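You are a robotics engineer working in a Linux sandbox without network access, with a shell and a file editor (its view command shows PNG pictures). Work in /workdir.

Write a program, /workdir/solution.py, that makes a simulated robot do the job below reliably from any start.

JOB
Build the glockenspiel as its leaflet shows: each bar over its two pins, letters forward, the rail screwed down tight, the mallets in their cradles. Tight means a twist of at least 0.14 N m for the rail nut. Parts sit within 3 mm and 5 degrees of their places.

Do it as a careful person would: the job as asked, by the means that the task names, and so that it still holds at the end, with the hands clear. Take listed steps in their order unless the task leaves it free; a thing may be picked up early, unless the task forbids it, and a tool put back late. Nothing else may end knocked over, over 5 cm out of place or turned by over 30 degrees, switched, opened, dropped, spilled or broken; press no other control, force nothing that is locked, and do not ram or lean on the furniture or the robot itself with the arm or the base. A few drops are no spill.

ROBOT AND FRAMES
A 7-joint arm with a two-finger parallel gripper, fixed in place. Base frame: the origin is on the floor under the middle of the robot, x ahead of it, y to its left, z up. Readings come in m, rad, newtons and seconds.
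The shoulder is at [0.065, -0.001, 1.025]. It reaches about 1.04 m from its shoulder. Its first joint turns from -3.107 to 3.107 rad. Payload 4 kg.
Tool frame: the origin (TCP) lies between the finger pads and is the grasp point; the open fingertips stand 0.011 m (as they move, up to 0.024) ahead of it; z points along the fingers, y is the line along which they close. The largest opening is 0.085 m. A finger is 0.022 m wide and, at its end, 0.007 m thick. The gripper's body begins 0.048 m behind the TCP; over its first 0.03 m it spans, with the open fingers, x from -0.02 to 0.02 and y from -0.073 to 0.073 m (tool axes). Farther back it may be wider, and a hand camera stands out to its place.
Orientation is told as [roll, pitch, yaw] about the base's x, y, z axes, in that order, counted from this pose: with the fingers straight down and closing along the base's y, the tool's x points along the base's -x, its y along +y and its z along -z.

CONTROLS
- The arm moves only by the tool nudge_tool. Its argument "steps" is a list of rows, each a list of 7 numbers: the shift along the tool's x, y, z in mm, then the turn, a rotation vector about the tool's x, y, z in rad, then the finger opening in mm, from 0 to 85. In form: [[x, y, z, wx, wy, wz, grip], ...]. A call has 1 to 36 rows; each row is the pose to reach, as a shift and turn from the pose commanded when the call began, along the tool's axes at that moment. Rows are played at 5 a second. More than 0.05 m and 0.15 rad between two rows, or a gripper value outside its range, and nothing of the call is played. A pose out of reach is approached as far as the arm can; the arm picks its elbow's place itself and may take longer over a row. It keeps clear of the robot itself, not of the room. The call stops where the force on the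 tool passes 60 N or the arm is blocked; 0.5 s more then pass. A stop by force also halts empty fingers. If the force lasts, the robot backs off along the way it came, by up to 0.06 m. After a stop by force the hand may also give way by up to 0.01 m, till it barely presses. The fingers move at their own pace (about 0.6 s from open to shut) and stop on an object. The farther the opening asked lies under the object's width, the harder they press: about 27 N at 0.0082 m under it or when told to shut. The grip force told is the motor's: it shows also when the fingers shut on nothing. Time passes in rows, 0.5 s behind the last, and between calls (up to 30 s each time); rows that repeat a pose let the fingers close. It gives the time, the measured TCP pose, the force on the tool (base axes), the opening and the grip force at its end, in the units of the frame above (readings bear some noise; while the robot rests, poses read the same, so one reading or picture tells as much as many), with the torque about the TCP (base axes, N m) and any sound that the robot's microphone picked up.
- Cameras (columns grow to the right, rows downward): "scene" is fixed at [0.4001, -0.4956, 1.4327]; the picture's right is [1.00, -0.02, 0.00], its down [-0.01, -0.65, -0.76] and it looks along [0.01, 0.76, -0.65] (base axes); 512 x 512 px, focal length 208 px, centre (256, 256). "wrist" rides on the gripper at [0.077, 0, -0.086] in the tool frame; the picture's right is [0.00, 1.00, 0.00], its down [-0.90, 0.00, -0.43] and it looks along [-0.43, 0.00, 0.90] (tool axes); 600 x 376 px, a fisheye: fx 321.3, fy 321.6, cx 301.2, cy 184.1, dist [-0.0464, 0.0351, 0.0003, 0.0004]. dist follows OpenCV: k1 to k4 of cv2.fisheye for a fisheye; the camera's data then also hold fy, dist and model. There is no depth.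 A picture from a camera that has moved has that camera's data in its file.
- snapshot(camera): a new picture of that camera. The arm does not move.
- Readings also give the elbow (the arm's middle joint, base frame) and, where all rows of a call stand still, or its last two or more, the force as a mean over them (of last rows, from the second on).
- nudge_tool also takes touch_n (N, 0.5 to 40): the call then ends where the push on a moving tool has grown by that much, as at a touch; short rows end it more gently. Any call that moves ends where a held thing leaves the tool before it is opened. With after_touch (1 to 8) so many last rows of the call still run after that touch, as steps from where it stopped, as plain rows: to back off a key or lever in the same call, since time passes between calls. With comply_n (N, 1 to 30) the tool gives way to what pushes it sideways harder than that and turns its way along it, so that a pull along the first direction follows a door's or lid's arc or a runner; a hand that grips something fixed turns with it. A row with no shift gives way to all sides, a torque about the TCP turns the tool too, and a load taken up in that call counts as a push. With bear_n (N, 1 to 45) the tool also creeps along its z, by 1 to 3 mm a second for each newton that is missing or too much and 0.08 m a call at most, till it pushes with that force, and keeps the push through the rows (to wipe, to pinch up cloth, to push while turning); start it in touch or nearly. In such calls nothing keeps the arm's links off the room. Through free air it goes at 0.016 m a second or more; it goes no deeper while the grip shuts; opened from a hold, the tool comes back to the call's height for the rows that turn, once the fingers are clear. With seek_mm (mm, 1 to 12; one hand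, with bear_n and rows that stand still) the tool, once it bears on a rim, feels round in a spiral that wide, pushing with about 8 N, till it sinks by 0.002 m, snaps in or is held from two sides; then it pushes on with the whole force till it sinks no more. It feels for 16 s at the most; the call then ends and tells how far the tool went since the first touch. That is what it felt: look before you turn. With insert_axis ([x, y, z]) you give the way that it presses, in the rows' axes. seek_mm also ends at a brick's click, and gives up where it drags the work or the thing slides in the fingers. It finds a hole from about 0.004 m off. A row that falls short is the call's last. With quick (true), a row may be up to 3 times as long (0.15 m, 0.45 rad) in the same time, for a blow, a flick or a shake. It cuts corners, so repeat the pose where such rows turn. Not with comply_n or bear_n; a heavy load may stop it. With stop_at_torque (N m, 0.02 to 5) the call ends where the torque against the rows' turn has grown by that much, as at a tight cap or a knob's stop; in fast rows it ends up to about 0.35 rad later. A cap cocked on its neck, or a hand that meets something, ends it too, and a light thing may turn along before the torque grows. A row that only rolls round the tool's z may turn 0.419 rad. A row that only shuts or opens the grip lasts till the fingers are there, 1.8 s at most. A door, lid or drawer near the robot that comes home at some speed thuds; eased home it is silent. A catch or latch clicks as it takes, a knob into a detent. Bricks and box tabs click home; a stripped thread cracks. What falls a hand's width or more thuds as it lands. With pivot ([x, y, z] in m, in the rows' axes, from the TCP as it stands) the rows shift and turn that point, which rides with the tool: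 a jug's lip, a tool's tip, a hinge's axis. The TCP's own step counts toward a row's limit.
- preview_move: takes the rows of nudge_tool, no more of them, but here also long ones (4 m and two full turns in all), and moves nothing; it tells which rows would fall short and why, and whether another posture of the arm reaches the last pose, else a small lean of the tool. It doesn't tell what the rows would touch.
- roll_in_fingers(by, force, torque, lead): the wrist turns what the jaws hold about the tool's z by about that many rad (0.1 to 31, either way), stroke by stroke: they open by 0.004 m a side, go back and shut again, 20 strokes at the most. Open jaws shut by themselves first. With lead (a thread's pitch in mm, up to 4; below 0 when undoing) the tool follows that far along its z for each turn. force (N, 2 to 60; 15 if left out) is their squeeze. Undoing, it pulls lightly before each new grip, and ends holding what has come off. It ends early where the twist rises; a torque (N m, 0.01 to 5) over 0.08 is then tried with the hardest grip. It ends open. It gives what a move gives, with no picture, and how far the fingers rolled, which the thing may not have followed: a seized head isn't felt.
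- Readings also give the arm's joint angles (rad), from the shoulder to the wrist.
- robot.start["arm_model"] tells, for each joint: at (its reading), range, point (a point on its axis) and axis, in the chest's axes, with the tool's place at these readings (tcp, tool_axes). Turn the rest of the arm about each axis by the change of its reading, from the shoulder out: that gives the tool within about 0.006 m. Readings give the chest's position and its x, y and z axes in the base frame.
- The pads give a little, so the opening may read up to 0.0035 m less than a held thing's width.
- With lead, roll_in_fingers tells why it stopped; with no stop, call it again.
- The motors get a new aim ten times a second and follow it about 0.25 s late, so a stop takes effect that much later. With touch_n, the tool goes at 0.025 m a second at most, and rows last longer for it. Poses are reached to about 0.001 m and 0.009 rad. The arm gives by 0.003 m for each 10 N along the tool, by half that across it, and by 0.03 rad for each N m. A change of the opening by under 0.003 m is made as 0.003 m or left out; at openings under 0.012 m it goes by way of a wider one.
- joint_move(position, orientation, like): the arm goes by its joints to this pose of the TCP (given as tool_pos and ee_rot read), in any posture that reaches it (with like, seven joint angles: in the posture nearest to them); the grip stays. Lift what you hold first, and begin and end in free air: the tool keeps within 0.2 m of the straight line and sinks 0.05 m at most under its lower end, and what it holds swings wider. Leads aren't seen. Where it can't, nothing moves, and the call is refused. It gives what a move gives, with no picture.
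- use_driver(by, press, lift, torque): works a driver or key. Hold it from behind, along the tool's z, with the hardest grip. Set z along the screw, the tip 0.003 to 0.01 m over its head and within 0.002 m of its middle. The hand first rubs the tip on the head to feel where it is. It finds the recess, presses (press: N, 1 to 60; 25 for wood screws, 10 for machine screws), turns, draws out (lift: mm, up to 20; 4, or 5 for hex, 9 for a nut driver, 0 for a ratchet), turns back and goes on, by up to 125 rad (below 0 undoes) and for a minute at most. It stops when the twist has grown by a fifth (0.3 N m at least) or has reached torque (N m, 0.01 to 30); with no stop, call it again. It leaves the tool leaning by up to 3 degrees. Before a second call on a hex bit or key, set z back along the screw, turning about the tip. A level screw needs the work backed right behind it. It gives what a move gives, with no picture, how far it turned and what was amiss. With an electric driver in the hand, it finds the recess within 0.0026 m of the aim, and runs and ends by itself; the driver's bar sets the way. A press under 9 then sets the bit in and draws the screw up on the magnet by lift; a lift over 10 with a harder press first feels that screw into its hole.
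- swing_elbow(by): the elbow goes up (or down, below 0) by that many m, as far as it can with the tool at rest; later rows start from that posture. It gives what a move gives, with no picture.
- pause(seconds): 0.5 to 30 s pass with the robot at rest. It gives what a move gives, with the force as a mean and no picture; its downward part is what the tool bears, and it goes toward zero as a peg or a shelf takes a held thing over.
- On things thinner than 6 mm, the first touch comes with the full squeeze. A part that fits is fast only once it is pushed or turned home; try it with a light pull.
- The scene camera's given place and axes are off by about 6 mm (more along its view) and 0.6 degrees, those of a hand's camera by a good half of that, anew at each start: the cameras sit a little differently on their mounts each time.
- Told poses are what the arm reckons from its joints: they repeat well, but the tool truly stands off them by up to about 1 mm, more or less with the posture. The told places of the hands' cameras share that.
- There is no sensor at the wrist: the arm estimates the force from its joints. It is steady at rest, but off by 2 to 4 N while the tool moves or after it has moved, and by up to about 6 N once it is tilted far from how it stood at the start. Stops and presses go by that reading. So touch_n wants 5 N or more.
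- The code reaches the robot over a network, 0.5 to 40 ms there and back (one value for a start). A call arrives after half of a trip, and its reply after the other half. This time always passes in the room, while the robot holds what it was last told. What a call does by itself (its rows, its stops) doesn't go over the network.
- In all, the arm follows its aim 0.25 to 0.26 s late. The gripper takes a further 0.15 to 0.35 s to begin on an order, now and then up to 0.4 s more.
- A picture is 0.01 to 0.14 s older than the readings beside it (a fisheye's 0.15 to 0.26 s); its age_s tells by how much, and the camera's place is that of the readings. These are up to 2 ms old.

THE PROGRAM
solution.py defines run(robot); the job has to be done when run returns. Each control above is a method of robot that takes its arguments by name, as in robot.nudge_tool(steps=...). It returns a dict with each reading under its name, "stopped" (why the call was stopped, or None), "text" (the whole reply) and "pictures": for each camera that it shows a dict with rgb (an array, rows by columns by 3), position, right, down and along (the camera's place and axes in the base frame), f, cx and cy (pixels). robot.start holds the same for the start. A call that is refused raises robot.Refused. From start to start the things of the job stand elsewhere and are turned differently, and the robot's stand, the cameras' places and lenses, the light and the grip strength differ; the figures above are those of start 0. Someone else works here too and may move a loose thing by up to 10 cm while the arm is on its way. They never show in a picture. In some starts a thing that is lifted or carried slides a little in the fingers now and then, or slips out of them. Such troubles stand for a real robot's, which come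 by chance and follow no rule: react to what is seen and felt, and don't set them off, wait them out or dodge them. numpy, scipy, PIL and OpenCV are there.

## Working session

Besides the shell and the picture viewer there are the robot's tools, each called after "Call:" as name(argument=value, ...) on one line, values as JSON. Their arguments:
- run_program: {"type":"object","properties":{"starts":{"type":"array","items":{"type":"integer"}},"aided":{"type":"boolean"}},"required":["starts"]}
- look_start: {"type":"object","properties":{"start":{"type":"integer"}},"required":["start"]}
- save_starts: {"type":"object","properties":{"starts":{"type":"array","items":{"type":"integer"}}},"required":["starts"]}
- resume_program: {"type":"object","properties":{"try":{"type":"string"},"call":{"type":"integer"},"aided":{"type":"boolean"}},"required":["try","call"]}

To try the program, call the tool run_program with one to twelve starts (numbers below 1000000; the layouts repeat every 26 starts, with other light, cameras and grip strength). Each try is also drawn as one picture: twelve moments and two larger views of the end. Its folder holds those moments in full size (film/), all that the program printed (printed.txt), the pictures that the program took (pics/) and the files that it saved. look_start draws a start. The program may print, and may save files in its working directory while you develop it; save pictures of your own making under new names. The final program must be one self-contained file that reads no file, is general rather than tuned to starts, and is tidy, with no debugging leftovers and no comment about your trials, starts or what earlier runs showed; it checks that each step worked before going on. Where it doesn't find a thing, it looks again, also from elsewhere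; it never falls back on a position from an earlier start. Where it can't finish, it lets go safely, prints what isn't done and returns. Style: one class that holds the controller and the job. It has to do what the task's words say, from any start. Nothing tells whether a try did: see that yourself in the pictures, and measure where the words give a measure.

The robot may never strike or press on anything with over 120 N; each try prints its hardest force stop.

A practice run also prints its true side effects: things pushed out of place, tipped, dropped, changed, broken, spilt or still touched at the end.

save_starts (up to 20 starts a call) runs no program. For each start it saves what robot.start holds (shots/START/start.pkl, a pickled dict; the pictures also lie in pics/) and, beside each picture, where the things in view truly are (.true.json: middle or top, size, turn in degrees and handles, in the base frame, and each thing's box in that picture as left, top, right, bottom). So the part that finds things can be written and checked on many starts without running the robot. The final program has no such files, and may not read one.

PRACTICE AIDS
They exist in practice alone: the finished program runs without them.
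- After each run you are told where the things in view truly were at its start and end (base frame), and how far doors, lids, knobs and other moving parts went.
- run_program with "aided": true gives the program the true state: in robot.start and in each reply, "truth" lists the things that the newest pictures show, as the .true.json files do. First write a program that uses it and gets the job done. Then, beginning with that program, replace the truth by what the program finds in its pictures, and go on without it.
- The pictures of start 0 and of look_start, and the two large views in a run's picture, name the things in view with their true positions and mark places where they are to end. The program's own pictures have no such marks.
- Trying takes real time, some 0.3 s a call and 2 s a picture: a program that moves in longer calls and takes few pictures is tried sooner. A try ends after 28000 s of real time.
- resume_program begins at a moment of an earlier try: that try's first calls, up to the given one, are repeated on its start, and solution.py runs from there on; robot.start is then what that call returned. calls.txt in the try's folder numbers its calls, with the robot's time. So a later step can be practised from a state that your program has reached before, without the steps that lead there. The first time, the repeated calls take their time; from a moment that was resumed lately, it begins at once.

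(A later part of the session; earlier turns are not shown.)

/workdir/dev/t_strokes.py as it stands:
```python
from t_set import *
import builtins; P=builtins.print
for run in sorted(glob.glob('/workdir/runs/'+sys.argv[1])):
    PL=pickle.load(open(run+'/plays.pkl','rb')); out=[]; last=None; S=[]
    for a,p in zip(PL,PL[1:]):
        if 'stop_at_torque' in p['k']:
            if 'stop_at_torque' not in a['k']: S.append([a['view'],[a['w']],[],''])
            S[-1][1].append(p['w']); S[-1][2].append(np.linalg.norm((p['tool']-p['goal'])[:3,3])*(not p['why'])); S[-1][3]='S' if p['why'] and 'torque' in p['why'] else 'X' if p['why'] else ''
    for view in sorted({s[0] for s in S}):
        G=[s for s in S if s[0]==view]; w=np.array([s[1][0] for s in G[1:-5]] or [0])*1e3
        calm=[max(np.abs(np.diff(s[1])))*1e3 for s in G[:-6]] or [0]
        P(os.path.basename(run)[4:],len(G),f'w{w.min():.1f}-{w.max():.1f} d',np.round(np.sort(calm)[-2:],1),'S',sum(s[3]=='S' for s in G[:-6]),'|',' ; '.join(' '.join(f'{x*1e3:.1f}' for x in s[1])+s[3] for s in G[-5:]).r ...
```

```bash
cd /workdir/dev; cat p4_job.py
```

```text
    # ---------------------------------------------------------------- taking a part

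    def strain(self, tool):
        """How awkward a pose is for the arm; infinite if it cannot take it."""
        if not self.reachable(tool, 2 * MM):
            return np.inf
        return (tilt_of(tool) + 0.1 * abs(wrap(yaw_of(tool) - self.bearing(tool[:3, 3])))
                + 15 * max(0, self.stretch(tool) - EASY_STRETCH) + 1.5 * (not self.reachable(tool)))

    def effort(self, tool, opening, obstacles):
        """The strain of a pose, and more where the hand has little room; infinite if it has none."""
        strain = self.strain(tool)
        if strain == np.inf:
            return strain
        boxes = placed(tool, hand_boxes(opening))
        room, to_leaflet = clearance(boxes, obstacles[:-1]), clearance(boxes, obstacles[-1:])
        if room < 0.4 * MM or to_leaflet < -9 * MM:
            return np.inf
        return strain + 100 * max(0, 4 * MM - room) + 20 * max(0, 15 * MM - to_leaflet) + 200 * max(0, 3 * MM - to_leaflet)

    def choose_seat(self, part, held, seats, obstacles):
        """The cost of the easiest of some seats for a part that is held so, and that seat."""
        least, best, back = np.inf, part.seat, inv(held)
        for bound, extra, seat in sorted(((extra + self.strain(self.frame @ seat @ back), extra, seat)
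                                          for extra, seat in seats), key=lambda way: way[0]):
            if bound >= least:
                break
            cost = extra + self.effort(shifted(self.frame @ seat @ back, part.hover * UP), part.width + 7 * MM, obstacles)
            if cost < least:
                least, best = cost, seat
        return least, best

    def choose_grip(self, part, grips, seats):
        """The tool's pose in the part's axes, and the opening, that suit both taking it and one of the seats."""
        obstacles, least, best = self.obstacles(part), np.inf, None
        for bound, extra, grip in sorted(((extra + self.strain(part.pose @ grip), extra, grip) for extra, grip in grips),
                                         key=lambda way: way[0]):
            if bound >= least:
                break
            tools = [shifted(part.pose @ grip, high * UP) for high in (0, APPROACH)]
            failed = sum(np.all(np.less(gap(tools[0], tried), (12 * MM, 0.35))) for tried in part.tried)
            extra += 0.3 * failed ** 2 if failed < 4 else np.inf
            cost, opening = min((extra + narrow + max(self.effort(tool, part.width + spare, obstacles) for tool in tools),
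                                 part.width + spare) for narrow, spare in ((0, 13 * MM), (0.15, 8 * MM), (0.4, 5 * MM)))
            if cost < least:
                cost += self.choose_seat(part, inv(grip), seats, obstacles)[0]
            if cost < least:
                least, best = cost, (grip, opening)
        return best

    def lay_bys(self, part):
        """Free places across the mats or before the frame, as seats; the more room round one, the less it costs."""
        obstacles, seats = self.obstacles(part), []
        if part.kind == 'rail':
            spots = [self.frame @ flat((x, y, part.half[2])) for x, y in product((-0.02, 0, 0.02), (-0.15, -0.135))]
        else:
            spots = [mat @ flat((x, y, MAT[2] + part.half[2]), yaw)
                     for mat, x, y, yaw in product(self.mats, (-0.02, 0.02), np.linspace(0, 0.09, 7), (-0.25, 0, 0.25))]
        for spot in spots:
            margins = sum(clearance([(spot, part.half + (10 * MM, wide * MM, 0))], obstacles) > 0 for wide in (6, 18, 30))
            seats += [(2 / margins, inv(self.frame) @ spot @ flat((0, 0, 0), turn)) for turn in (0, np.pi) if margins]
        return seats

    def errands(self, part):
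        """What may be done with a part, the most useful first, each with the grips and the seats for it.
        What lies askew is laid on a free spot, and what lies the wrong way up is turned over there."""
        if not part.face_down and not part.on_edge:
            yield self.put, part.grips, [(cost + 0.15 * gap(part.pose, self.frame @ seat)[1], seat)
                                         for cost, seat in part.seats]
        grips, spots = part.grips, self.lay_bys(part)
        if part.kind == 'mallet':
            grips, spots = grips + part.turning, [(cost, spot) for cost, spot in spots if spot[0, 0] > 0]
        elif part.kind == 'nut' and (part.on_edge or part.face_down):
            tip = pose(turn=(0, -1.05, 0)) if part.on_edge else pose(5 * MM * UP, (0, 1.35, 0))
            stands = [(cost, spot @ flat((0, 0, 0), yaw) @ tip) for (cost, spot), yaw in product(spots, (0, np.pi / 2))]
            if part.on_edge:
                yield self.roll_over, grips, stands
            for side in (1.4, -1.4, 1.0, -1.0, 2.0, -2.0) if part.face_down else ():
                part.pose = flat(part.pose[:3, 3], self.bearing(part.pose[:3, 3]) + side)
                yield self.roll_over, part.turning, stands
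        elif part.on_edge:
            yield self.roll_over, grips, [(cost, spot @ pose(turn=(roll, 0, 0)))
                                          for (cost, spot), roll in product(spots, (-0.7, 0.7))]
        elif part.face_down:
            obstacles, foot = self.obstacles(part), pose((part.length / 2, 0, 0))
            stands = [(cost + 4 * angle, spot @ foot @ pose(turn=(0, angle, 0)) @ inv(foot) @ pose(turn=np.pi * axis))
                      for (cost, spot), angle, axis in product(spots, (1.2, 1.3, 1.4), np.eye(3)[:2])]
            turning = [(self.choose_seat(part, inv(grip), stands, obstacles)[0], grip) for _, grip in part.turning]
            yield self.tip_over, turning, stands
            spots = [(cost + min(extra + self.effort(self.frame @ spot @ grip, part.width + 11 * MM, obstacles)
                                 for extra, grip in turning), spot) for cost, spot in spots]
        yield self.lay_down, grips, spots
        roll = np.arctan2(part.pose[2, 1], part.pose[2, 2])
        upright = pose(turn=(-roll, 0, 0)) @ pose(-0.8 * part.half[1] * abs(np.sin(roll)) * UP)
        yield (self.lay_down, [(cost, upright @ grip) for cost, grip in grips],
               [(cost, spot @ inv(upright)) for cost, spot in spots])

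    def slides(self, part):
        """Ways to slide a part to where it can be gripped: each a cost, the pose of the shut fingers
        behind the part or on its top, which of the two it is, and the shift."""
        def pushing(tool, by):
            return max(self.effort(shifted(tool, share * by + 2 * MM * UP), 0.0, obstacles) for share in (0, 0.3, 0.7, 1))

        obstacles, level = self.obstacles(part), flat(part.pose[:3, 3], yaw_of(part.pose))
        least = min(clearance([(shifted(level, MM * UP), part.half)], obstacles), 0) - MM
        front = min(apply(inv(self.frame), level[:3, 3])[1], -0.15) - 5 * MM
        for angle in np.arange(8) * np.pi / 4:
            way, square = level @ flat((0, 0, 0), angle), abs(np.sin(2 * angle)) < 0.5
            depth = part.half[round(abs(np.sin(angle)))]
            topples = part.on_edge and square and depth == part.half.min()
            for distance in np.arange(15, 125, 10) * MM:
                there = shifted(level, distance * way[:3, 0])
                if (clearance([(shifted(there, MM * UP), part.half)], obstacles) < least
                        or apply(inv(self.frame), there[:3, 3])[1] < front):
                    break
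                if topples or any(self.effort(there @ grip, part.width + 11 * MM, obstacles) < 2.5 for _, grip in part.grips):
                    by, high = (distance + 6 * MM) * way[:3, 0], part.half[2] - 6 * MM if topples else MM - part.half[2]
                    spots = [(0, 0, part.half[2])]
                    if part.kind == 'nut' or square:
                        spots += [(-depth - 15 * MM, side, high) for side in (0, -5 * MM, 5 * MM)]
                    for on_top, group in ((True, spots[:1]), (False, spots[1:])):
                        tools = [way @ pose(spot) @ grip_at(0, 0, turn, lean, 0.0)
                                 for spot, turn, lean in product(group, np.arange(16) * np.pi / 8, (0, 0.3, 0.6, 0.9))
                                 if on_top or abs(np.sin(2 * turn)) < 0.5]
                        for cost, tool in sorted(((pushing(tool, by), tool) for tool in tools), key=lambda way: way[0])[:1]:
                            yield cost + 10 * distance + on_top, tool, on_top, by
                    break

    def slide(self, part):
        """Pushes or draws a part that cannot be gripped to a freer spot, by another way if one has failed."""
        ways = sorted((way for way in self.slides(part) if way[0] < np.inf), key=lambda way: way[0])
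        print('   slides', [(round(float(w[0]), 1), w[2], np.round(w[3] @ self.frame[:3, :2] * 1e3).tolist()) for w in ways])  # DEV
        if ways:
            _, tool, on_top, by = ways[sum(gap(part.pose, other)[0] < 8 * MM for other in part.stuck) % len(ways)]
            part.stuck.append(part.pose)
            self.travel(shifted(tool, APPROACH * UP), 0.0)
            self.lower(self.rows(self.aim, shifted(tool, -5 * MM * UP * on_top), 0.003))
            if on_top:
                self.move(shifted(self.aim, by), step=0.004, bear_n=9)
            else:
                self.move(shifted(self.aim, 2 * MM * UP * bool(self.reading['stopped'])))
                self.move(shifted(self.aim, by), step=0.004, touch_n=14)
                self.move(shifted(self.aim, -3 * MM * unit(by)))
            part.pose = shifted(part.pose, (self.tool - tool)[:3, 3] * (1, 1, 0))

    def plan(self, part):
        """The best errand that a grip allows, its seats, that grip and the opening; else the part is pushed."""
        for errand, grips, seats in self.errands(part):
            way = self.choose_grip(part, grips, seats)
            if way:
                return errand, seats, *way
        self.slide(part)
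        raise Setback('there was no room for the fingers')

    def approach(self, part):
        """Brings the open fingers over a part and makes sure that it still lies there. Returns the plan."""
        for _ in range(3):
            errand, seats, grip, opening = self.plan(part)
            self.travel(shifted(part.pose @ grip, APPROACH * UP), opening)
            view = self.look()
            slack = (2, 2, 0, 0, 0, 40) if part.kind == 'nut' else (4, 4, 0, 0, 0, 40)
            place = self.fit([view], part.outline, part.pose, slack, (10, 7, 5, 3, 2, 1.5))[0]
            mark = max(self.likeness(view, part, place), self.agreement(view, part, place))
            print(part.name, 'seen', errand.__name__, fmt(inv(self.frame) @ place), round(mark, 2), 'tool', fmt(inv(self.frame) @ self.tool), opening)  # DEV
            distance, angle = gap(part.pose, place)
            if mark < 0.58 or distance < 7 * MM and angle < 0.15:
                break
            part.pose = place
        part.tried.append(part.pose @ grip)
        if mark < 0.58 or distance > 7 * MM:
            raise Setback('it is not where it was')
        part.pose = place
        return errand, seats, grip

    def lower(self, poses, force=6.0):
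        """Goes down through poses until the hand touches. Returns how far it is still above the last."""
        self.play(poses, touch_n=force)
        return self.tool[2, 3] - poses[-1][2, 3]

    def holding(self):
        return self.reading['gripper_force'] > 8 and -3.6 * MM < self.reading['width'] - self.part.width < 3 * MM

    def pick(self, part, grip):
        tool = part.pose @ grip
        self.move(shifted(tool, APPROACH * 0.6 * UP), step=0.01, rest=0)
        short = self.lower(self.rows(self.aim, tool, 0.004) + [tool] * 2)
        if short > 2 * MM:
            short = self.lower(self.rows(self.aim, tool, 0.002) + [tool] * 2)
        if short > {'nut': 5, 'rail': 4}.get(part.kind, 2) * MM:
            part.tried.append(tool)
            raise Setback('the fingers met something on their way down')
        if self.reading['stopped']:
            self.move(shifted(self.aim, 1.5 * MM * UP))
        self.set_fingers(0.0)
        self.part, self.held = part, inv(self.tool) @ part.pose
        self.held[1, 3] = 0
        print('   gripped', self.reading['width'], self.reading['gripper_force'], fmt(grip @ inv(self.tool) @ part.pose), round(short * 1e3, 1))  # DEV
        if not self.holding():
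            raise Setback('the fingers did not close on it')
        self.carry(shifted(self.aim, 20 * MM * UP), step=0.007)

    def carry(self, tool, **options):
        why = self.move(tool, rest=2, **options)
        if why or not self.holding():
            raise Setback(why or 'it slipped out of the fingers')

    def lay_down(self, part, seats):
        """Lowers the held part onto one of these spots and lets it go."""
        tool = self.frame @ self.choose_seat(part, self.held, seats, self.obstacles())[1] @ inv(self.held)
        self.travel(shifted(tool, 20 * MM * UP))
        self.lower(self.rows(self.aim, tool, 0.003))
        state(self, '   laid')  # DEV
        self.release()

    def tip_over(self, part, seats):
        """Stands the held bar on its far end, past the upright, and lets it fall on its back."""
        self.lay_down(part, seats)
        upright = part.pose[:3, 0] * np.sign(part.pose[2, 0])
        foot = part.pose[:3, 3] - upright * part.length / 2
        part.pose = flat(foot + BAR_HEIGHT / 2 * UP, np.arctan2(upright[1], upright[0])) @ pose((part.length / 2, 0, 0))

    def roll_over(self, part, seats):
        """Sets a nut that is upside down on its rim, or lays flat what stands on its edge, a nut with its +x face up."""
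        self.lay_down(part, seats)
        ahead = -part.pose[:3, 2] if part.kind == 'nut' else part.pose[:3, 0]
        vars(part).update(part.forms[not part.on_edge], face_down=False)
        part.pose = flat(part.pose[:3, 3], np.arctan2(ahead[1], ahead[0]))

    # ---------------------------------------------------------------- seating a part

    def check_hold(self, view):
        """Measures how the part lies in the fingers: as before, or else somewhere round there after a slide."""
        part, fits = self.part, []
        slack = {'nut': (2, 2, 1, 20, 20, 0), 'mallet': (6, 1, 2, 0, 80, 20)}.get(part.kind, (5, 1, 2, 15, 80, 20))
        slides = product(np.array([0, -6, 6, -13, 13]) * MM, (0,) if part.kind == 'nut' else (0, -0.1, 0.1))
        for slide, pitch in [(0, 0), *slides]:
            guess = view['tool'] @ pose((0, 0, 0.02), (0, pitch, 0)) @ pose((slide, 0, -0.02)) @ self.held
            place = self.fit([view], part.outline, guess, slack, (8, 5, 3, 2, 1.5) if fits else (3, 2, 1.5))[0]
            fits.append((self.agreement(view, part, place) - 0.04 * min(len(fits), 2), place))
            if fits[-1][0] > 0.85:
                break
        mark, place = max(fits, key=lambda fit: fit[0])
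        print('   hold', fmt(inv(view['tool'] @ self.held) @ place), round(mark, 2), len(fits))  # DEV
        if mark < (0.35 if part.kind == 'nut' else 0.5):
            raise Setback('it does not lie well in the fingers')
        self.held = inv(view['tool']) @ place
        return place

    def aim_at_seat(self, part, seats):
        """Brings the held part over its seat by sight, and returns the seat's pose."""
        seat, frame = self.choose_seat(part, self.held, seats, self.obstacles())[1], self.frame
        self.travel(shifted(frame @ seat, (part.hover + 10 * MM) * UP) @ inv(self.held))
        for _ in range(4):
            if not self.holding():
                raise Setback('it slipped out of the fingers')
            view = self.look()
            frame = self.follow_frame([view], bulk(part, self.check_hold(view)))
            nearby = [(extra + gap(seat, other)[1], other) for extra, other in seats]
            cost, seat = self.choose_seat(part, self.held, nearby, self.obstacles())
            if cost == np.inf:
                raise Setback('it cannot be seated the way it is held')
            target = shifted(frame @ seat, part.hover * UP) @ inv(self.held)
            distance, angle = gap(self.tool, target)
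            if distance < 3 * MM and angle < 0.03:
                break
            self.carry(target, step=0.005)
        return frame @ seat

    def descent(self, seat, high, low, step, wiggle=0.0, swing=0.0, about=(0, 0, 0), dip=0.0):
        """Tool poses that sink the held part between two heights over its seat. It circles by
        `wiggle`, swings about its point `about`, and that point hangs lowest by the angle `dip`."""
        poses, pivot = [], apply(seat, about)
        count = int(np.ceil((high - low) / step))
        for k, z in enumerate(np.linspace(high, low, count + 1)):
            share, phase = min(1, k / 2, (count - k) / 2), k * np.pi / 3
            shift = wiggle * share * np.array([np.cos(phase), np.sin(phase), 0]) + z * UP
            turn = swing * share * np.sin(phase) * UP + dip * np.cross(UP, unit(pivot - seat[:3, 3]))
            poses.append(pose(pivot + shift, turn) @ pose(-pivot) @ seat @ inv(self.held))
        return poses

    def feel_for_stud(self):
        """Circles ever wider with the nut bearing on the stud's tip, until it drops on."""
        start = self.tool
        for angles in np.arange(36).reshape(-1, 3) * np.pi / 6:
            self.play([shifted(start, np.array([radius * np.cos(angle), radius * np.sin(angle), -2]) * MM)
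                       for angle, radius in zip(angles, 0.7 + 0.14 * angles)])
            print('   feel', np.round((self.tool-start)[:3,3]@self.frame[:3,:3]*1e3,1), self.reading['ft_force'])  # DEV
            if self.tool[2, 3] < start[2, 3] - 1.4 * MM:
                break
        self.aim = self.tool

    def sink(self, part, seat, wide):
        """Lowers the held part onto its pins, studs or cradles, circling that widely. Tells whether it went on."""
        if part.kind == 'bar':
            short = self.lower(self.descent(seat, 12 * MM, 5.8 * MM, 0.8 * MM, 0.6 * wide))
            allowed = 1.8 * MM
        elif part.kind == 'mallet':
            short = self.lower(self.descent(seat, 13 * MM, 1 * MM, 1 * MM))
            allowed = 3 * MM
        elif part.kind == 'nut':
            poses, allowed = self.descent(seat, 13 * MM, 7 * MM, 0.35 * MM, 0.6 * MM), 2 * MM
            short = self.lower(poses, 5)
            if short > allowed:
                print('   touch', np.round((self.tool-poses[-1])[:3,3]@self.frame[:3,:3]*1e3,1), self.reading['ft_force'])  # DEV
                self.feel_for_stud()
                short = self.lower(self.rows(self.aim, shifted(self.aim, (poses[-1] - self.aim)[2, 3] * UP), MM), 5)
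        else:
            near = (np.sign(self.held[0, 0]) * STUD_X, 0, 0)
            self.play(self.descent(seat, 21 * MM, 15.5 * MM, 0.3 * MM, 1.1 * wide, 0, near, 0.014)
                      + self.descent(seat, 15.2 * MM, 10 * MM, 0.3 * MM, 0, 0.01, near, 0.014), touch_n=9)
            state(self, '   rail')  # DEV
            short = np.inf if self.reading['stopped'] else self.lower(self.descent(seat, 11 * MM, 0.5 * MM, 1 * MM), 8)
            allowed = 12 * MM
        print('   sink', round(short * 1e3, 1), fmt(inv(seat) @ self.tool @ self.held), (self.reading['stopped'] or '')[:40])  # DEV
        return short < allowed

    def release(self):
        part = self.part
        part.pose = self.tool @ self.held
        self.set_fingers(part.width + 7 * MM)
        self.part, across = None, self.aim[:3, 1]
        self.move(shifted(self.aim, 25 * MM * unit(UP - across * across[2])), step=0.008, rest=2)

    def put(self, part, seats):
        for wide in (0.8, 0.8, 1.3, 1.8):
            seat = self.aim_at_seat(part, seats)
            if self.sink(part, seat, wide * MM) and self.holding():
                self.release()
                return
            self.carry(shifted(seat, part.hover * UP) @ inv(self.held), step=0.004)
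        raise Setback('it does not go onto its place')

    def offset(self, views, part):
        """The pose of a part at its seat, and how far its ends are beside and above that; infinite if it is not there."""
        others = [box for other in self.kit if other.done and other is not part and other.seat[2, 3] >= part.seat[2, 3]
                  for box in bulk(other, self.frame @ other.seat)]
        seat = self.follow_frame(views, bulk(part, self.frame @ part.seat)) @ part.seat
        slack = {'nut': (2, 2, 3, 50, 50, 0), 'mallet': (4, 2, 2, 0, 15, 20),
                 'rail': (3, 3, 3, 20, 15, 10), 'bar': (3, 3, 4, 15, 60, 30)}[part.kind]
        place, share = max((self.fit(views, part.outline, shifted(seat, high * UP), slack, (6, 4, 3, 2, 1.5), others)
                            for high in (0, 3 * MM, 6 * MM)[:3 if part.kind == 'nut' else 1]), key=lambda fit: fit[1])
        ends = np.array([[-0.6], [0.6]]) * part.half * (1, 0, 0)
        errors = apply(place, ends) - apply(seat, ends)
        print('   sits', part.name, len(views), fmt(inv(seat) @ place), round(share, 2))  # DEV
        if share < (0.68 if part.kind == 'rail' else 0.45) or errors[:, 2].min() < -5 * MM:
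            return place, np.inf, np.inf
        return place, np.linalg.norm(errors[:, :2], axis=1).max(), errors[:, 2].max()

    def near_seat(self, part):
        return part.pose is not None and not part.on_edge and any(
            np.all(np.less(gap(part.pose, self.frame @ seat), (20 * MM, 0.5))) for _, seat in part.seats)

    def sits(self, part, views=None):
        """Whether a part lies in its place; a nut may still stand high on its stud."""
        place, *errors = self.offset(views or self.close_views(part, self.frame @ part.seat), part)
        seated = np.all(errors < np.array({'nut': (3, 9.5), 'mallet': (2.2, 6.5)}.get(part.kind, (3, 3.5))) * MM)
        if seated:
            part.pose = place
        return seated

    def check_seat(self, part):
        """Looks at a part that has just been let go. A nut has to rest on the start of the thread."""
        if not self.sits(part, [self.look()] if part.kind == 'bar' else None):
            raise Setback('it does not sit in its place')
        if part.kind == 'nut' and (part.pose - self.frame @ part.seat)[2, 3] < 3 * MM:
            part.face_down = True
            raise Setback('it slides over the thread this way up')

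    # ---------------------------------------------------------------- screwing

    def choose_stroke(self, nut):
        """The tool poses of one clockwise stroke round a stud, as upright and as long as reach allows."""
        centre, obstacles = flat(apply(self.frame, nut.seat[:3, 3])), self.obstacles(nut)
        for lean, swing in ((0, 1.1), (0.15, 0.9), (0.3, 0.8), (0.45, 0.75), (0.6, 0.6), (0.75, 0.5)):
            for middle in self.bearing(centre[:3, 3]) + np.array([0, -0.3, 0.3]):
                stroke = [centre @ grip_at(0, -4 * MM, middle + turn, lean, nut.width)
                          for turn in np.linspace(swing, -swing, round(16 * swing) + 1)]
                if all(self.stretch(tool) < 0.715 and self.effort(tool, 0.028, obstacles) < np.inf for tool in stroke):
                    return stroke, 2 * swing
        raise Failure(f'the {nut.name} is out of reach')

    def twist(self, nut, stroke):
        """Makes one stroke on a nut with the hardest grip, until the pads slip. Returns None if the nut ran freely,
        else how many signs say that it stood fast: the twist ended the stroke, and the pads rode up its knurls."""
        self.aim = blend(self.aim, self.tool, 0.6)
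        self.play(stroke[:1] * 2)
        self.set_fingers(0.0)
        count, stopped, widened = 4 if len(stroke) > 10 else 2, None, 0
        if abs(self.reading['width'] - nut.width) > 3.6 * MM:
            raise Setback('the fingers did not close on it')
        for first in range(1, len(stroke), count):
            width = self.reading['width']
            stopped = self.play(stroke[first:first + count], stop_at_torque=TWIST)
            widened = self.reading['width'] - width
            if stopped or not -2 * KNURL < widened < KNURL:
                break
        if stopped and 'torque' not in stopped:
            raise Setback(f'the stroke ended early: {stopped}')
        self.log.append(f"{widened * 1e3:.1f}{'S' if stopped else ''}")  # DEV
        self.set_fingers(0.029)
        self.move(stroke[0], rest=0)
        return bool(stopped) + (widened >= KNURL) if stopped or abs(widened) >= KNURL else None

    def screw(self, nut):
        """Turns a nut until it stands fast stroke after stroke, and looks whether it is down on the rail."""
        stroke, angle = self.choose_stroke(nut)
        self.unflip()
        self.travel(shifted(stroke[0], APPROACH * UP), 0.03)
        if self.lower(self.rows(self.aim, stroke[0], 0.004) + stroke[:1]) > 3 * MM:
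            raise Setback('the fingers met something on their way down')
        fast = 0
        self.log = []  # DEV
        for _ in range(int(11 * 2 * np.pi / angle)):
            signs = self.twist(nut, stroke)
            fast = 0 if signs is None else fast + signs
            if fast >= 4:
                break
        print('   screw', round(angle, 2), round(len(self.log) * angle / 2 / np.pi, 1), *self.log)  # DEV
        self.move(shifted(self.aim, APPROACH * UP), step=0.01)
        if fast < 4 or self.offset(self.close_views(nut, self.frame @ nut.seat), nut)[2] > 1.5 * MM:
            raise Setback('it is not yet tight on the rail')

    # ---------------------------------------------------------------- the job

    def set_down(self):
        """Puts a held part back where it was taken, or else onto what lies under it, and lifts the hand."""
        part = self.part
        if part is not None and self.holding():
            home = part.pose @ inv(self.held)
            with suppress(Setback):
                self.move(shifted(self.aim, 15 * MM * UP), step=0.005)
                self.travel(shifted(home, APPROACH * UP))
            self.lower(self.rows(self.aim, shifted(self.aim, (self.table - self.aim[2, 3]) * UP), 0.003))
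        if part is not None:
            part.pose = flat((self.tool @ self.held)[:3, 3], yaw_of(self.tool @ self.held))
            self.part = None
        if self.opening == 0 and (part is not None or self.reading['width'] > 2 * MM):
            self.set_fingers(min(self.reading['width'] + 9 * MM, 0.085))
        self.rise(0.11)

    def unflip(self):
        """Takes the empty hand high up and turns the wrist back, if that has flipped over."""
        if self.reading['joint angles'][5] < 0:
            print('FLIPPED', np.round(self.reading['joint angles'], 2))  # DEV
            perch = self.perch(self.bearing(self.frame[:3, 3]))
            for _ in range(3):
                with suppress(Setback):
                    self.travel(perch)
            self.unwind(perch)

    def install(self, part):
        """Takes a part to its place. After each setback it looks afresh where the part and the frame are."""
        for attempt in range(25):
            try:
                self.unflip()
                if attempt > 1:
                    self.check_frame()
                seated = self.near_seat(part) and self.sits(part)
                if not seated and (attempt or part.pose is None or self.near_seat(part) or part.face_down
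                                   or part.kind == 'nut'):
                    self.locate(part)
                    seated = self.near_seat(part) and self.sits(part)
                if not seated or part.face_down:
                    errand, seats, grip = self.approach(part)
                    self.pick(part, grip)
                    errand(part, seats)
                    if errand != self.put:
                        continue
                    self.check_seat(part)
                if part.kind == 'nut':
                    self.screw(part)
                part.done = True
                return
            except (Setback, self.robot.Refused) as why:
                print(f'The {part.name}: {why}.')
                self.set_down()
        raise Failure(f'the {part.name} could not be fitted')

    def complete(self, kind):
        """Installs all parts of a kind, and again those that a last look does not find in their places."""
        parts = [part for part in self.kit if part.kind == kind]
        for _ in range(3):
            for part in parts:
                if not part.done:
                    self.install(part)
            if kind in ('rail', 'nut'):
                return
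            views = self.close_views(parts[0], self.frame @ parts[len(parts) // 2].seat)
            for part in parts:
                part.done = self.sits(part, views)
            if all(part.done for part in parts):
                return
        raise Failure(f'the {kind}s do not stay in their places')

    def prepare(self):
        for _ in range(3):
            try:
                self.find_frame()
                self.calibrate()
                return self.take_stock()
            except (Setback, self.robot.Refused) as why:
                print(f'Getting ready: {why}.')
                self.rise(0.25)
        raise Failure('the work cannot be made out')

    def rise(self, height):
        self.move(shifted(self.aim, UP * max(0, self.table + height - self.aim[2, 3])), step=0.015, rest=2)
        self.aim = self.tool

    def build(self):
        try:
            self.prepare()
            for kind in ('bar', 'rail', 'nut', 'mallet'):
                self.complete(kind)
        except (Setback, Failure, self.robot.Refused) as why:
            print(f'Stopped: {why}.')
        with suppress(Setback, self.robot.Refused):
            self.set_down()
            self.rise(0.2)
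        missing = [part.name for part in self.kit if not part.done]
        print('Not done: ' + ', '.join(missing) + '.' if missing else 'The glockenspiel is built.')


def run(robot):
    Builder(robot).build()
```

```bash
cd /workdir/dev; cat drop.py dbg.py an.sh tl.sh mk.sh; ls /workdir; ls /workdir/runs 2>/dev/null | tail -8
```

```text
_play=Builder.play; DROPS={}; RNG=np.random.default_rng(int(time.time()))
def _dropping(self,poses,opening=None,**k):
    p=self.part
    if p is not None and len(poses)>8 and [f.function for f in inspect.stack(0)[1:4]]==['move','travel','aim_at_seat']:
        n=DROPS.setdefault(p.name,int(RNG.random()<0.4) if p.kind=='bar' else 2 if p.kind=='rail' else 1)
        if n:
            DROPS[p.name]-=1; j=int(RNG.integers(1,len(poses)-3,2).max()); _play(self,poses[:j]); _play(self,poses[j:j+5]+poses[j:j+5][-1:],p.width+0.02); self.set_fingers(0.0)
            return 'TEST DROP'
    return _play(self,poses,opening,**k)
Builder.play=_dropping


import pickle, time
def fmt(a):
    e=Rotation.from_matrix(a[:3,:3]).as_euler('xyz')
    return f"{np.round(a[:3,3]*1e3,2)} {np.round(np.degrees(e),2)}"
def draw(b,view,things,scale=2):
    im=cv2.resize((255*(view['image'][...,::-1]/255)**0.7).astype(np.uint8),None,fx=scale,fy=scale,interpolation=cv2.INTER_CUBIC)
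    for outline,place in things:
        P=apply(place,outline(apply(inv(place),view['camera'][:3,3]))[:,:3])
        for u in b.project(view,P):
            u=(u+.5)*scale-.5
            if abs(u).max()<5000: cv2.circle(im,(int(u[0]*16),int(u[1]*16)),12,(0,255,0),-1,cv2.LINE_AA,4)
    return im
def state(b,tag=''):
    r=b.reading
    print(tag,'t',r['time_s'],'tool',fmt(inv(b.frame)@b.tool) if b.frame is not None else r['tool_pos'],'F',r.get('mean force',r['ft_force']),'T',r['ft_torque'],'w',r['width'],r['gripper_force'],(r['stopped'] or '')[:90],[l for l in r['text'].split('\n') if ':' not in l or l.startswith(('sound','heard','roll'))])

import hashlib, inspect
LOG=[]
_look=Builder.look
def _logged(self):
    r=self.robot.snapshot(camera='wrist'); v=self.view_of(r['pictures']['wrist'])
    tags=[f.function for f in inspect.stack(0)[1:6] if f.function not in('<listcomp>','build','run')]
    LOG.append(dict({k:x for k,x in v.items() if k not in('rgb','image')},md5=hashlib.md5(np.ascontiguousarray(v['rgb']).tobytes()).hexdigest(),tags=tags,truth=r.get('truth'),
        frame=self.frame,trim=self.trim,held=None if self.part is None else self.held.copy(),part=getattr(self.part,'name',None),t=self.reading['time_s'],joints=self.reading['joint angles'],
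        poses={p.name:p.pose for p in self.kit},done=[p.name for p in self.kit if p.done],leaflet=self.leaflet,mats=list(self.mats),balance=self.balance.copy()))
    return v
Builder.look=_logged
PLAYS=[]
_p0=Builder.play
def _p1(self,poses,opening=None,**k):
    a=self.aim; why=_p0(self,poses,opening,**k); r=self.reading
    PLAYS.append(dict(t=r['time_s'],start=a,goal=poses[-1],tool=self.tool,F=r['ft_force'],T=r['ft_torque'],w=r['width'],why=why,j=r['joint angles'],k=k,view=len(LOG)-1,text=r['text'] if why else ''))
    return why
Builder.play=_p1
_print=print
OUT=open('dev.txt','w') if __name__!='sol_off' else None
def print(*a):
    _print(f"{B[0].reading['time_s']:.0f}|{len(LOG)-1}",*a,file=OUT,flush=True) if B else _print(*a)
B=[]
def run(robot):
    np.set_printoptions(suppress=True,linewidth=200)
    B.append(Builder(robot))
    try: B[0].build()
    finally: pickle.dump(LOG,open('log.pkl','wb')); pickle.dump(PLAYS,open('plays.pkl','wb')); _print('left',[p.name for p in B[0].kit if not p.done])
def resumed(robot,run,i):
    np.set_printoptions(suppress=True,linewidth=200)
    s=int(run.split('start')[-1]); st=pickle.load(open(f'/workdir/shots/{s%26}/start.pkl','rb'))
    robot.start.setdefault('arm_model',st['arm_model'])
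    b=Builder(robot); B.append(b); LL=pickle.load(open(f'/workdir/runs/{run}/log.pkl','rb')); v=LL[i]
    b.frame=v['frame']; b.trim=v['trim']; b.table=b.frame[2,3]; b.leaflet=v['leaflet']; b.held=v['held']
    for p in b.kit:
        p.pose=v['poses'][p.name]; p.done=p.name in v['done']
        if p.name==v['part']: b.part=p; b.opening=0.0
    v0=[v for v in LL if v['tags'][0]=='approach'][0]
    if 'mats' in v: b.mats=v['mats']; b.balance=v['balance']
    else:
        keep=[p.pose for p in b.kit]
        for p in b.kit: p.pose=v0['poses'][p.name]
        b.mats=b.find_mats()
        for p,k in zip(b.kit,keep): p.pose=k
    return b
#!/bin/bash
for r in /workdir/runs/$1; do f=$r/dev.txt; [ -f $f ] || f=$r/printed.txt; echo "== $(basename $r)"; grep -E "The |Stopped|SHORT|LAG|FLIP|screw|Not done|Trace|Error" $f | sed "s/ 0.0 \(0.0 \)*/ .. /g; s/the arm stopped on its way: //; s/; the commanded.*//" | cut -c1-${2:-150} | awk -F'|' '{k=$2; sub(/^[0-9]+ /,"",k); if(k!=p) print; p=k}'; done
#!/bin/bash
# tl.sh RUN from to [width]
awk -F'|' -v a=${2:-0} -v b=${3:-9999} '{split($2,x," "); if (x[1]>=a && x[1]<=b) print $2}' /workdir/runs/$1/dev.txt | grep -v "   frame\|  hold\|ELBOW\|gripped" | sed 's/  */ /g; s/\[ /[/g; s/ 0.0 \(0.0 \)*/ .. /g; s/\([0-9][0-9]\)\.[0-9]*/\1/g; s/-0\. /0 /g; s/the arm stopped on its way: //' | cut -c1-${4:-130}
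#!/bin/bash
# mk.sh extra files... : builds solution.py
cd /workdir/dev
(cat p0_head.py; echo; echo; cat p1_motion.py; echo; for f in p2_find.py p3_cal.py "$@"; do cat $f; echo; done) > ../solution.py
python -c "import ast;ast.parse(open('/workdir/solution.py').read())"
dev
pics
runs
shots
solution.py
start0
v
053_start66
053_start67
054_start68
054_start69
054_start70
054_start71
054_start72
054_start73
```

```bash
cd /workdir/dev; python t_strokes.py '054*' 2>&1 | cut -c1-420 | tail -40; diff <(sed -n '/def twist/,/def set_down/p' old/v51/p4_job.py) <(sed -n '/def twist/,/def set_down/p' p4_job.py)
```

```text
start68 26 w20.7-22.1 d [0.4 0.4] S 0 | 21.2 22.1 ; 21.2 .7S ; 21.6 21.6 .5 ; 21.6 21.2S ; 21.6 .7S
start68 27 w20.5-22.1 d [0.2 0.5] S 0 | .7 .7 .5 .5 ; .7 .5 .5 .5 ; .7 .7 21.6 ; .5 21.2 ; .5 0.0X
start68 5 w0.0-0.0 d [0] S 0 | .5 22.1 ; .5 22.1 ; .7 22.1 ; .7 18.4 ; .5 16.3
start68 5 w0.0-0.0 d [0] S 0 | 21.2 22.1 ; 21.2 22.1 ; 21.2 21.2S ; .7 17.9 ; 19.1 0.0X
start68 4 w0.0-0.0 d [0] S 0 | 21.6 .7S ; 21.6 21.2S ; 21.6 .7S ; 21.6 .7S
start69 31 w20.5-22.1 d [1.6 1.6] S 0 | 21.8 .5 ; 21.8 .5 ; 21.8 .8 ; 21.8 .8 ; 21.8 .8
start69 29 w21.8-21.8 d [1. 1.] S 0 | 21.8 .8 ; 21.8 21.1 22.1 ; 21.1 21.8 ; 21.1 21.8 ; 21.1 21.8
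start69 38 w20.5-22.1 d [1.6 1.6] S 0 | 21.8 .5 ; 21.8 .5 ; 21.8 .5 ; 21.8 .5 ; 21.8 .5
start69 38 w21.8-21.8 d [1.3 1.3] S 0 | 21.8 .5 ; 21.8 .8 ; 21.8 .5 ; 21.8 .5 ; 21.8 .8
start69 38 w21.8-21.8 d [1.3 1.3] S 0 | 21.8 .8 ; 21.8 .8 ; 21.8 .8 ; 21.8 .8 ; 21.8 .8
start69 38 w21.8-21.8 d [1. 1.] S 0 | 21.8 .8 ; 21.8 .8 ; 21.8 .8 ; 21.8 .8 ; 21.8 .8
start69 38 w21.8-21.8 d [1. 1.] S 1 | 21.8 .8 ; 21.8 .8 ; 21.8 .8 ; 21.8 .8 ; 21.8 .8
start69 21 w21.8-21.8 d [1. 1.] S 0 | 21.8 .8 ; 21.1 .8 22.1 ; 21.1 21.1 22.1 ; 21.1 21.1 22.1 ; 21.1 21.1 22.1
start71 21 w20.3-22.0 d [0.4 0.4] S 0 | 21.7 21.7 21.7 21.7 21.7 21.7 ; .3 .3 21.3 ; .3 .3S ; .3 .6S ; .3 .6S
2,3c2,3
<         """Makes one stroke on a nut with the hardest grip. Counts the signs that the nut stood fast: the
<         twist ends the stroke, and the pads ride up over the nut's knurls, which widens the opening."""
---
>         """Makes one stroke on a nut with the hardest grip, until the pads slip. Returns None if the nut ran freely,
>         else how many signs say that it stood fast: the twist ended the stroke, and the pads rode up its knurls."""
7,8c7,8
<         widths, count, stopped = [self.reading['width']], 4 if len(stroke) > 10 else 2, None
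<         if abs(widths[0] - nut.width) > 3.6 * MM:
---
>         count, stopped, widened = 4 if len(stroke) > 10 else 2, None, 0
>         if abs(self.reading['width'] - nut.width) > 3.6 * MM:
10a11
>             width = self.reading['width']
12,13c13,14
<             widths.append(self.reading['width'])
<             if stopped:
---
>             widened = self.reading['width'] - width
>             if stopped or not -2 * KNURL < widened < KNURL:
17c18
<         self.log.append(f"{np.diff(widths).max() * 1e3:.1f}{'S' if stopped else ''}")  # DEV
---
>         self.log.append(f"{widened * 1e3:.1f}{'S' if stopped else ''}")  # DEV
20c21
<         return bool(stopped) + int(np.diff(widths).max() > 0.35 * MM)
---
>         return bool(stopped) + (widened >= KNURL) if stopped or abs(widened) >= KNURL else None
31c32
<         for _ in range(int(9 * 2 * np.pi / angle)):
---
>         for _ in range(int(11 * 2 * np.pi / angle)):
33c34
<             fast = fast + signs if signs else 0
---
>             fast = 0 if signs is None else fast + signs
38c39
<         if fast < 4 or self.offset(self.close_views(nut, self.frame @ nut.seat), nut)[1] > 1.5 * MM:
---
>         if fast < 4 or self.offset(self.close_views(nut, self.frame @ nut.seat), nut)[2] > 1.5 * MM:
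```

```bash
cd /workdir/dev; ./an.sh '054*' 110 | head -150
```

```text
== 054_start68
94|21 The orange bar: stopped in row 13: the held thing left the tool
150|32 The yellow bar: TEST DROP.
242|51 The blue bar: stopped in row 5: the held thing left the tool
303|62 The purple bar: TEST DROP.
337|69 The pink bar: TEST DROP.
374|79 The pink bar: it is not where it was.
560|119 The pink bar: the fingers met something on their way down.
585|124 The pink bar: the fingers did not close on it.
608|129 The pink bar: the fingers met something on their way down.
631|134 The pink bar: the fingers did not close on it.
677|144 The pink bar: the fingers met something on their way down.
701|149 The pink bar: the fingers did not close on it.
748|159 The pink bar: the fingers met something on their way down.
770|164 The pink bar: the fingers did not close on it.
794|169 The pink bar: the fingers met something on their way down.
816|174 The pink bar: the fingers did not close on it.
973|196 The rail: TEST DROP.
1068|212 The left nut: TEST DROP.
1427|224    screw 1.8 7.4 .. -0.2 .. 0.9 -0.5S -1.1 -0.4S -0.9S
1468|231 The right nut: TEST DROP.
1808|243 The right nut: the stroke ended early: stopped in row 4: the held thing left the tool
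1861|247 The right nut: the fingers did not close on it.
1910|251 The right nut: the stroke ended early: stopped in row 4: the held thing left the tool
1952|255    screw 1.6 1.0 -0.9S -0.4S -0.9S -0.9S
1981|259 The rear mallet: TEST DROP.
2058|272 The front mallet: TEST DROP.
2096|278 LAG [0.0066 0.02  ] [ 0.52  0.92 -0.18  1.37  0.2   0.85 -0.2 ]
2098|278 SHORT [0.0065 0.0208] [ 0.52  0.92 -0.18  1.37  0.2   0.85 -0.2 ] 0.573 []
2098|278 The front mallet: there was no room for the fingers.
2100|278 LAG [0.0085 0.0199] [ 0.52  0.84 -0.2   1.33  0.18  0.99 -0.18]
2101|278 SHORT [0.0088 0.0199] [ 0.52  0.84 -0.2   1.33  0.18  0.99 -0.18] 0.581 []
2162|291 The glockenspiel is built.
== 054_start69
121|25 The yellow bar: TEST DROP.
213|44 The blue bar: stopped in row 5: the held thing left the tool
280|55 The blue bar: there was no room for the fingers.
350|68 The pink bar: TEST DROP.
422|82 The rail: TEST DROP.
567|106 The left nut: TEST DROP.
971|118    screw 2.2 10.9 .. -0.3 .. -1.6 -1.6 -1.6 -1.3 -1.3 -1.3 -1.3 -1.3 -1.3 -1.3 -1.3 -1.0 -1.0 -1.0
972|118 The left nut: it is not yet tight on the rail.
1190|122    screw 2.2 10.2 -1.0 -1.0 -1.0 -1.0 -1.0 -1.0 -1.0 -1.0 -1.0 -1.0 -1.0 -1.0 -1.0 -1.0 -1.0 -1.0 -1.
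1229|129 The right nut: TEST DROP.
1277|141 The right nut: it slides over the thread this way up.
1338|151 The right nut: stopped in row 19: the held thing left the tool
1816|169    screw 1.8 10.9 .. -1.3 -1.3 -1.3 .. -1.3 .. -1.3 .. -1.3 .. -1.3 .. -1.3 -0.3 -1.6 -1.6 -1.6 -1.6 
1818|169 The right nut: it is not yet tight on the rail.
2089|173    screw 1.8 10.9 -1.3 -1.3 -1.3 -1.3 -1.3 -1.3 -1.3 -1.3 -1.3 -1.3 -1.3 -1.3 -1.3 -1.3 -1.3 -1.3 -1.
2090|173 The right nut: it is not yet tight on the rail.
2366|177    screw 1.8 10.9 -1.3 -1.0 -1.0 -1.3 -1.0 -1.3 -1.0 -1.0 -1.0 -1.0 -1.0 -1.3 -1.0 -1.3 -1.0 -1.0 -1.
2367|177 The right nut: it is not yet tight on the rail.
2641|181    screw 1.8 10.9 -1.0 -1.0 -1.0 -1.0 -1.0 -1.0 -1.0 -1.0 -1.0 -1.0 -1.0 -1.0 -1.0 -1.0 -1.0 -1.0 -1.
2643|181 The right nut: it is not yet tight on the rail.
2915|185    screw 1.8 10.9 -1.0 -1.0 -1.0 -1.0 -1.0 -1.0 -1.0 -1.0 -1.0 -1.0 -1.0 -1.0 -1.0 -1.0 -1.0 0.3S -1.
2916|185 The right nut: it is not yet tight on the rail.
3085|189    screw 1.8 6.0 -1.0 -1.0 -1.0 -1.0 -1.0 -1.0 -1.0 -1.0 -1.0 -1.0 -1.0 -1.0 -1.0 -1.0 -1.0 -1.0 -1.0
3113|193 The rear mallet: TEST DROP.
3189|206 The front mallet: TEST DROP.
3258|221 The glockenspiel is built.
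== 054_start70
143|29 The green bar: TEST DROP.
262|55 The pink bar: TEST DROP.
293|64 The pink bar: there was no room for the fingers.
770|156 Stopped: the pink bar could not be fitted.
773|156 Not done: pink bar, rail, left nut, right nut, rear mallet, front mallet.
== 054_start71
80|17 The red bar: TEST DROP.
120|23 The red bar: there was no room for the fingers.
420|73 The rail: TEST DROP.
578|97 The left nut: TEST DROP.
914|109    screw 2.2 7.4 .. -0.4 .. 1.0 0.0S 0.3S 0.3S
952|116 The right nut: TEST DROP.
1240|188 Stopped: the right nut is not to be seen.
1256|188 Not done: right nut, rear mallet, front mallet.
== 054_start72
80|17 The red bar: TEST DROP.
161|32 The yellow bar: TEST DROP.
209|40 The green bar: TEST DROP.
293|58 The blue bar: TEST DROP.
352|69 The pink bar: TEST DROP.
469|100 Stopped: the bars do not stay in their places.
474|100 Not done: blue bar, rail, left nut, right nut, rear mallet, front mallet.
== 054_start73
80|17 The red bar: TEST DROP.
287|83 Stopped: the red bar is not to be seen.
291|83 Not done: red bar, orange bar, yellow bar, green bar, teal bar, blue bar, purple bar, pink bar, rail, l
```

```bash
cd /workdir/dev; cat t_strokes.py; python t_strokes.py '05[123]*' 2>&1 | cut -c1-220
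```

```text
from t_set import *
import builtins; P=builtins.print
for run in sorted(glob.glob('/workdir/runs/'+sys.argv[1])):
    PL=pickle.load(open(run+'/plays.pkl','rb')); out=[]; last=None; S=[]
    for a,p in zip(PL,PL[1:]):
        if 'stop_at_torque' in p['k']:
            if 'stop_at_torque' not in a['k']: S.append([a['view'],[a['w']],[],''])
            S[-1][1].append(p['w']); S[-1][2].append(np.linalg.norm((p['tool']-p['goal'])[:3,3])*(not p['why'])); S[-1][3]='S' if p['why'] and 'torque' in p['why'] else 'X' if p['why'] else ''
    for view in sorted({s[0] for s in S}):
        G=[s for s in S if s[0]==view]; w=np.array([s[1][0] for s in G[1:-5]] or [0])*1e3
        calm=[max(np.abs(np.diff(s[1])))*1e3 for s in G[:-6]] or [0]
        P(os.path.basename(run)[4:],len(G),f'w{w.min():.1f}-{w.max():.1f} d',np.round(np.sort(calm)[-2:],1),'S',sum(s[3]=='S' for s in G[:-6]),'|',' ; '.join(' '.join(f'{x*1e3:.1f}' for x in s[1])+s[3] for s in G[-5:]).replace('20.','.'))
Traceback (most recent call last):
  File "/workdir/dev/t_strokes.py", line 4, in <module>
    PL=pickle.load(open(run+'/plays.pkl','rb')); out=[]; last=None; S=[]
                   ~~~~^^^^^^^^^^^^^^^^^^^^^^^
FileNotFoundError: [Errno 2] No such file or directory: '/workdir/runs/051_start54/plays.pkl'
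```

```bash
cd /workdir/dev; ls /workdir/runs/*/plays.pkl | wc -l; python t_strokes.py '05[23]*' 2>&1 | cut -c1-220; grep -h "screw\|nut: the stroke" /workdir/runs/0[45]*/dev.txt | sed 's/ 0.0 \(0.0 \)*/ .. /g' | grep -v "054" | cut -d'|' -f2 | cut -c1-120 | tail -60 | head -48
```

```text
12
Traceback (most recent call last):
  File "/workdir/dev/t_strokes.py", line 4, in <module>
    PL=pickle.load(open(run+'/plays.pkl','rb')); out=[]; last=None; S=[]
                   ~~~~^^^^^^^^^^^^^^^^^^^^^^^
FileNotFoundError: [Errno 2] No such file or directory: '/workdir/runs/052_start57/plays.pkl'
83    screw 2.2 7.4 .. -0.4S -0.8S -0.8S -1.2S
102    screw 2.2 7.0 .. 0.4 .. 0.4S 0.0S 0.0S
100    screw 2.2 7.0 .. 1.3 0.8 1.3S
119    screw 1.8 7.2 .. 0.8 1.3 1.3 1.3
110    screw 2.2 7.4 .. 0.0S -1.5S 0.0S -1.5S
147    screw 2.2 7.0 .. 0.9 1.2S 1.5S
186    screw 2.2 7.4 .. 0.0S .. 0.0S 0.3S 0.3S 1.5
153    screw 2.2 7.4 .. 1.5 -0.3S 0.3S -1.5S
207    screw 2.2 7.4 .. 0.3S 0.3S 0.3S 0.0S
198    screw 1.5 6.7 .. 0.8 0.0S 1.2 0.0S
217 The right nut: the stroke ended early: stopped in row 4: the held thing left the tool; the commanded pose is now the
221 The right nut: the stroke ended early: fell short.
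225    screw 1.6 1.0 0.0S -1.6S -1.2S -1.2S
66    screw 2.2 7.4 .. 0.0S 0.0S -1.0S -1.4S
78    screw 2.2 7.4 0.4 .. 0.0S 0.0S -0.3S -0.4S
66    screw 1.6 6.6 .. 0.0S -0.5S 0.8S
78    screw 1.6 6.9 .. 0.4S -1.7S -1.3S
95    screw 2.2 7.4 .. 0.3S 0.0S 0.0S -0.3S
114    screw 2.2 7.4 .. 0.0S .. 0.0S 0.0S -0.3S -0.9S
66    screw 2.2 7.4 .. 0.3S 0.0S 0.0S 1.5S
78    screw 2.2 7.0 .. 0.0S -0.3S 0.9S
76    screw 2.2 7.0 .. 1.6 1.3S 0.3S
88    screw 2.2 7.0 .. 1.3 1.6 1.3S
71    screw 2.2 6.7 .. 1.2S 1.5S
83    screw 1.8 6.9 .. 0.3S 0.9S 0.0S
70    screw 2.2 7.7 .. 0.0S .. -0.7S -1.4S -1.4S -1.7S
82    screw 2.2 7.4 .. 0.0S -0.3S -0.3S -0.4S
92    screw 1.8 7.2 .. 1.5 0.7 0.0S 0.0S
104 The right nut: the stroke ended early: fell short.
107    screw 1.6 0.8 1.2 1.2 0.4S
89    screw 2.2 7.4 .. 0.8 1.5 1.5 0.8S
101    screw 1.8 7.2 .. 0.0S .. -1.2S -1.1S 0.8S
81    screw 2.2 7.4 .. 0.0S -0.3S -0.3S -0.3S
93    screw 2.2 7.4 0.3 .. -0.6S -0.3S -0.6S -1.2S
83    screw 2.2 7.4 .. 0.0S 0.0S 0.0S -0.4S
95    screw 2.2 7.4 .. 0.0S -1.0S -1.0S -1.4S
140 The left nut: the stroke ended early: stopped in row 4: the held thing left the tool; the commanded pose is now the 
144    screw 1.6 1.0 -0.4S 0.0S -0.4S 1.2
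177 The right nut: the stroke ended early: fell short.
181    screw 1.6 0.5 0.4S 0.8S
124    screw 2.2 7.0 .. 1.5 1.5 0.7S
203    screw 1.8 7.2 .. -0.3S 1.0 1.5 0.3S
147    screw 1.8 7.2 .. 0.0S 1.2 1.2 -0.8S
185    screw 2.2 7.4 .. 1.6 1.6 1.6 1.6
224    screw 2.2 7.4 .. 0.4 1.0 1.0 1.6
137    screw 2.2 7.4 .. 0.8 0.9 1.2 1.2
182    screw 1.6 6.9 .. 0.8S 1.3 1.3
224    screw 1.8 7.4 .. -0.2 .. 0.9 -0.5S -1.1 -0.4S -0.9S
```

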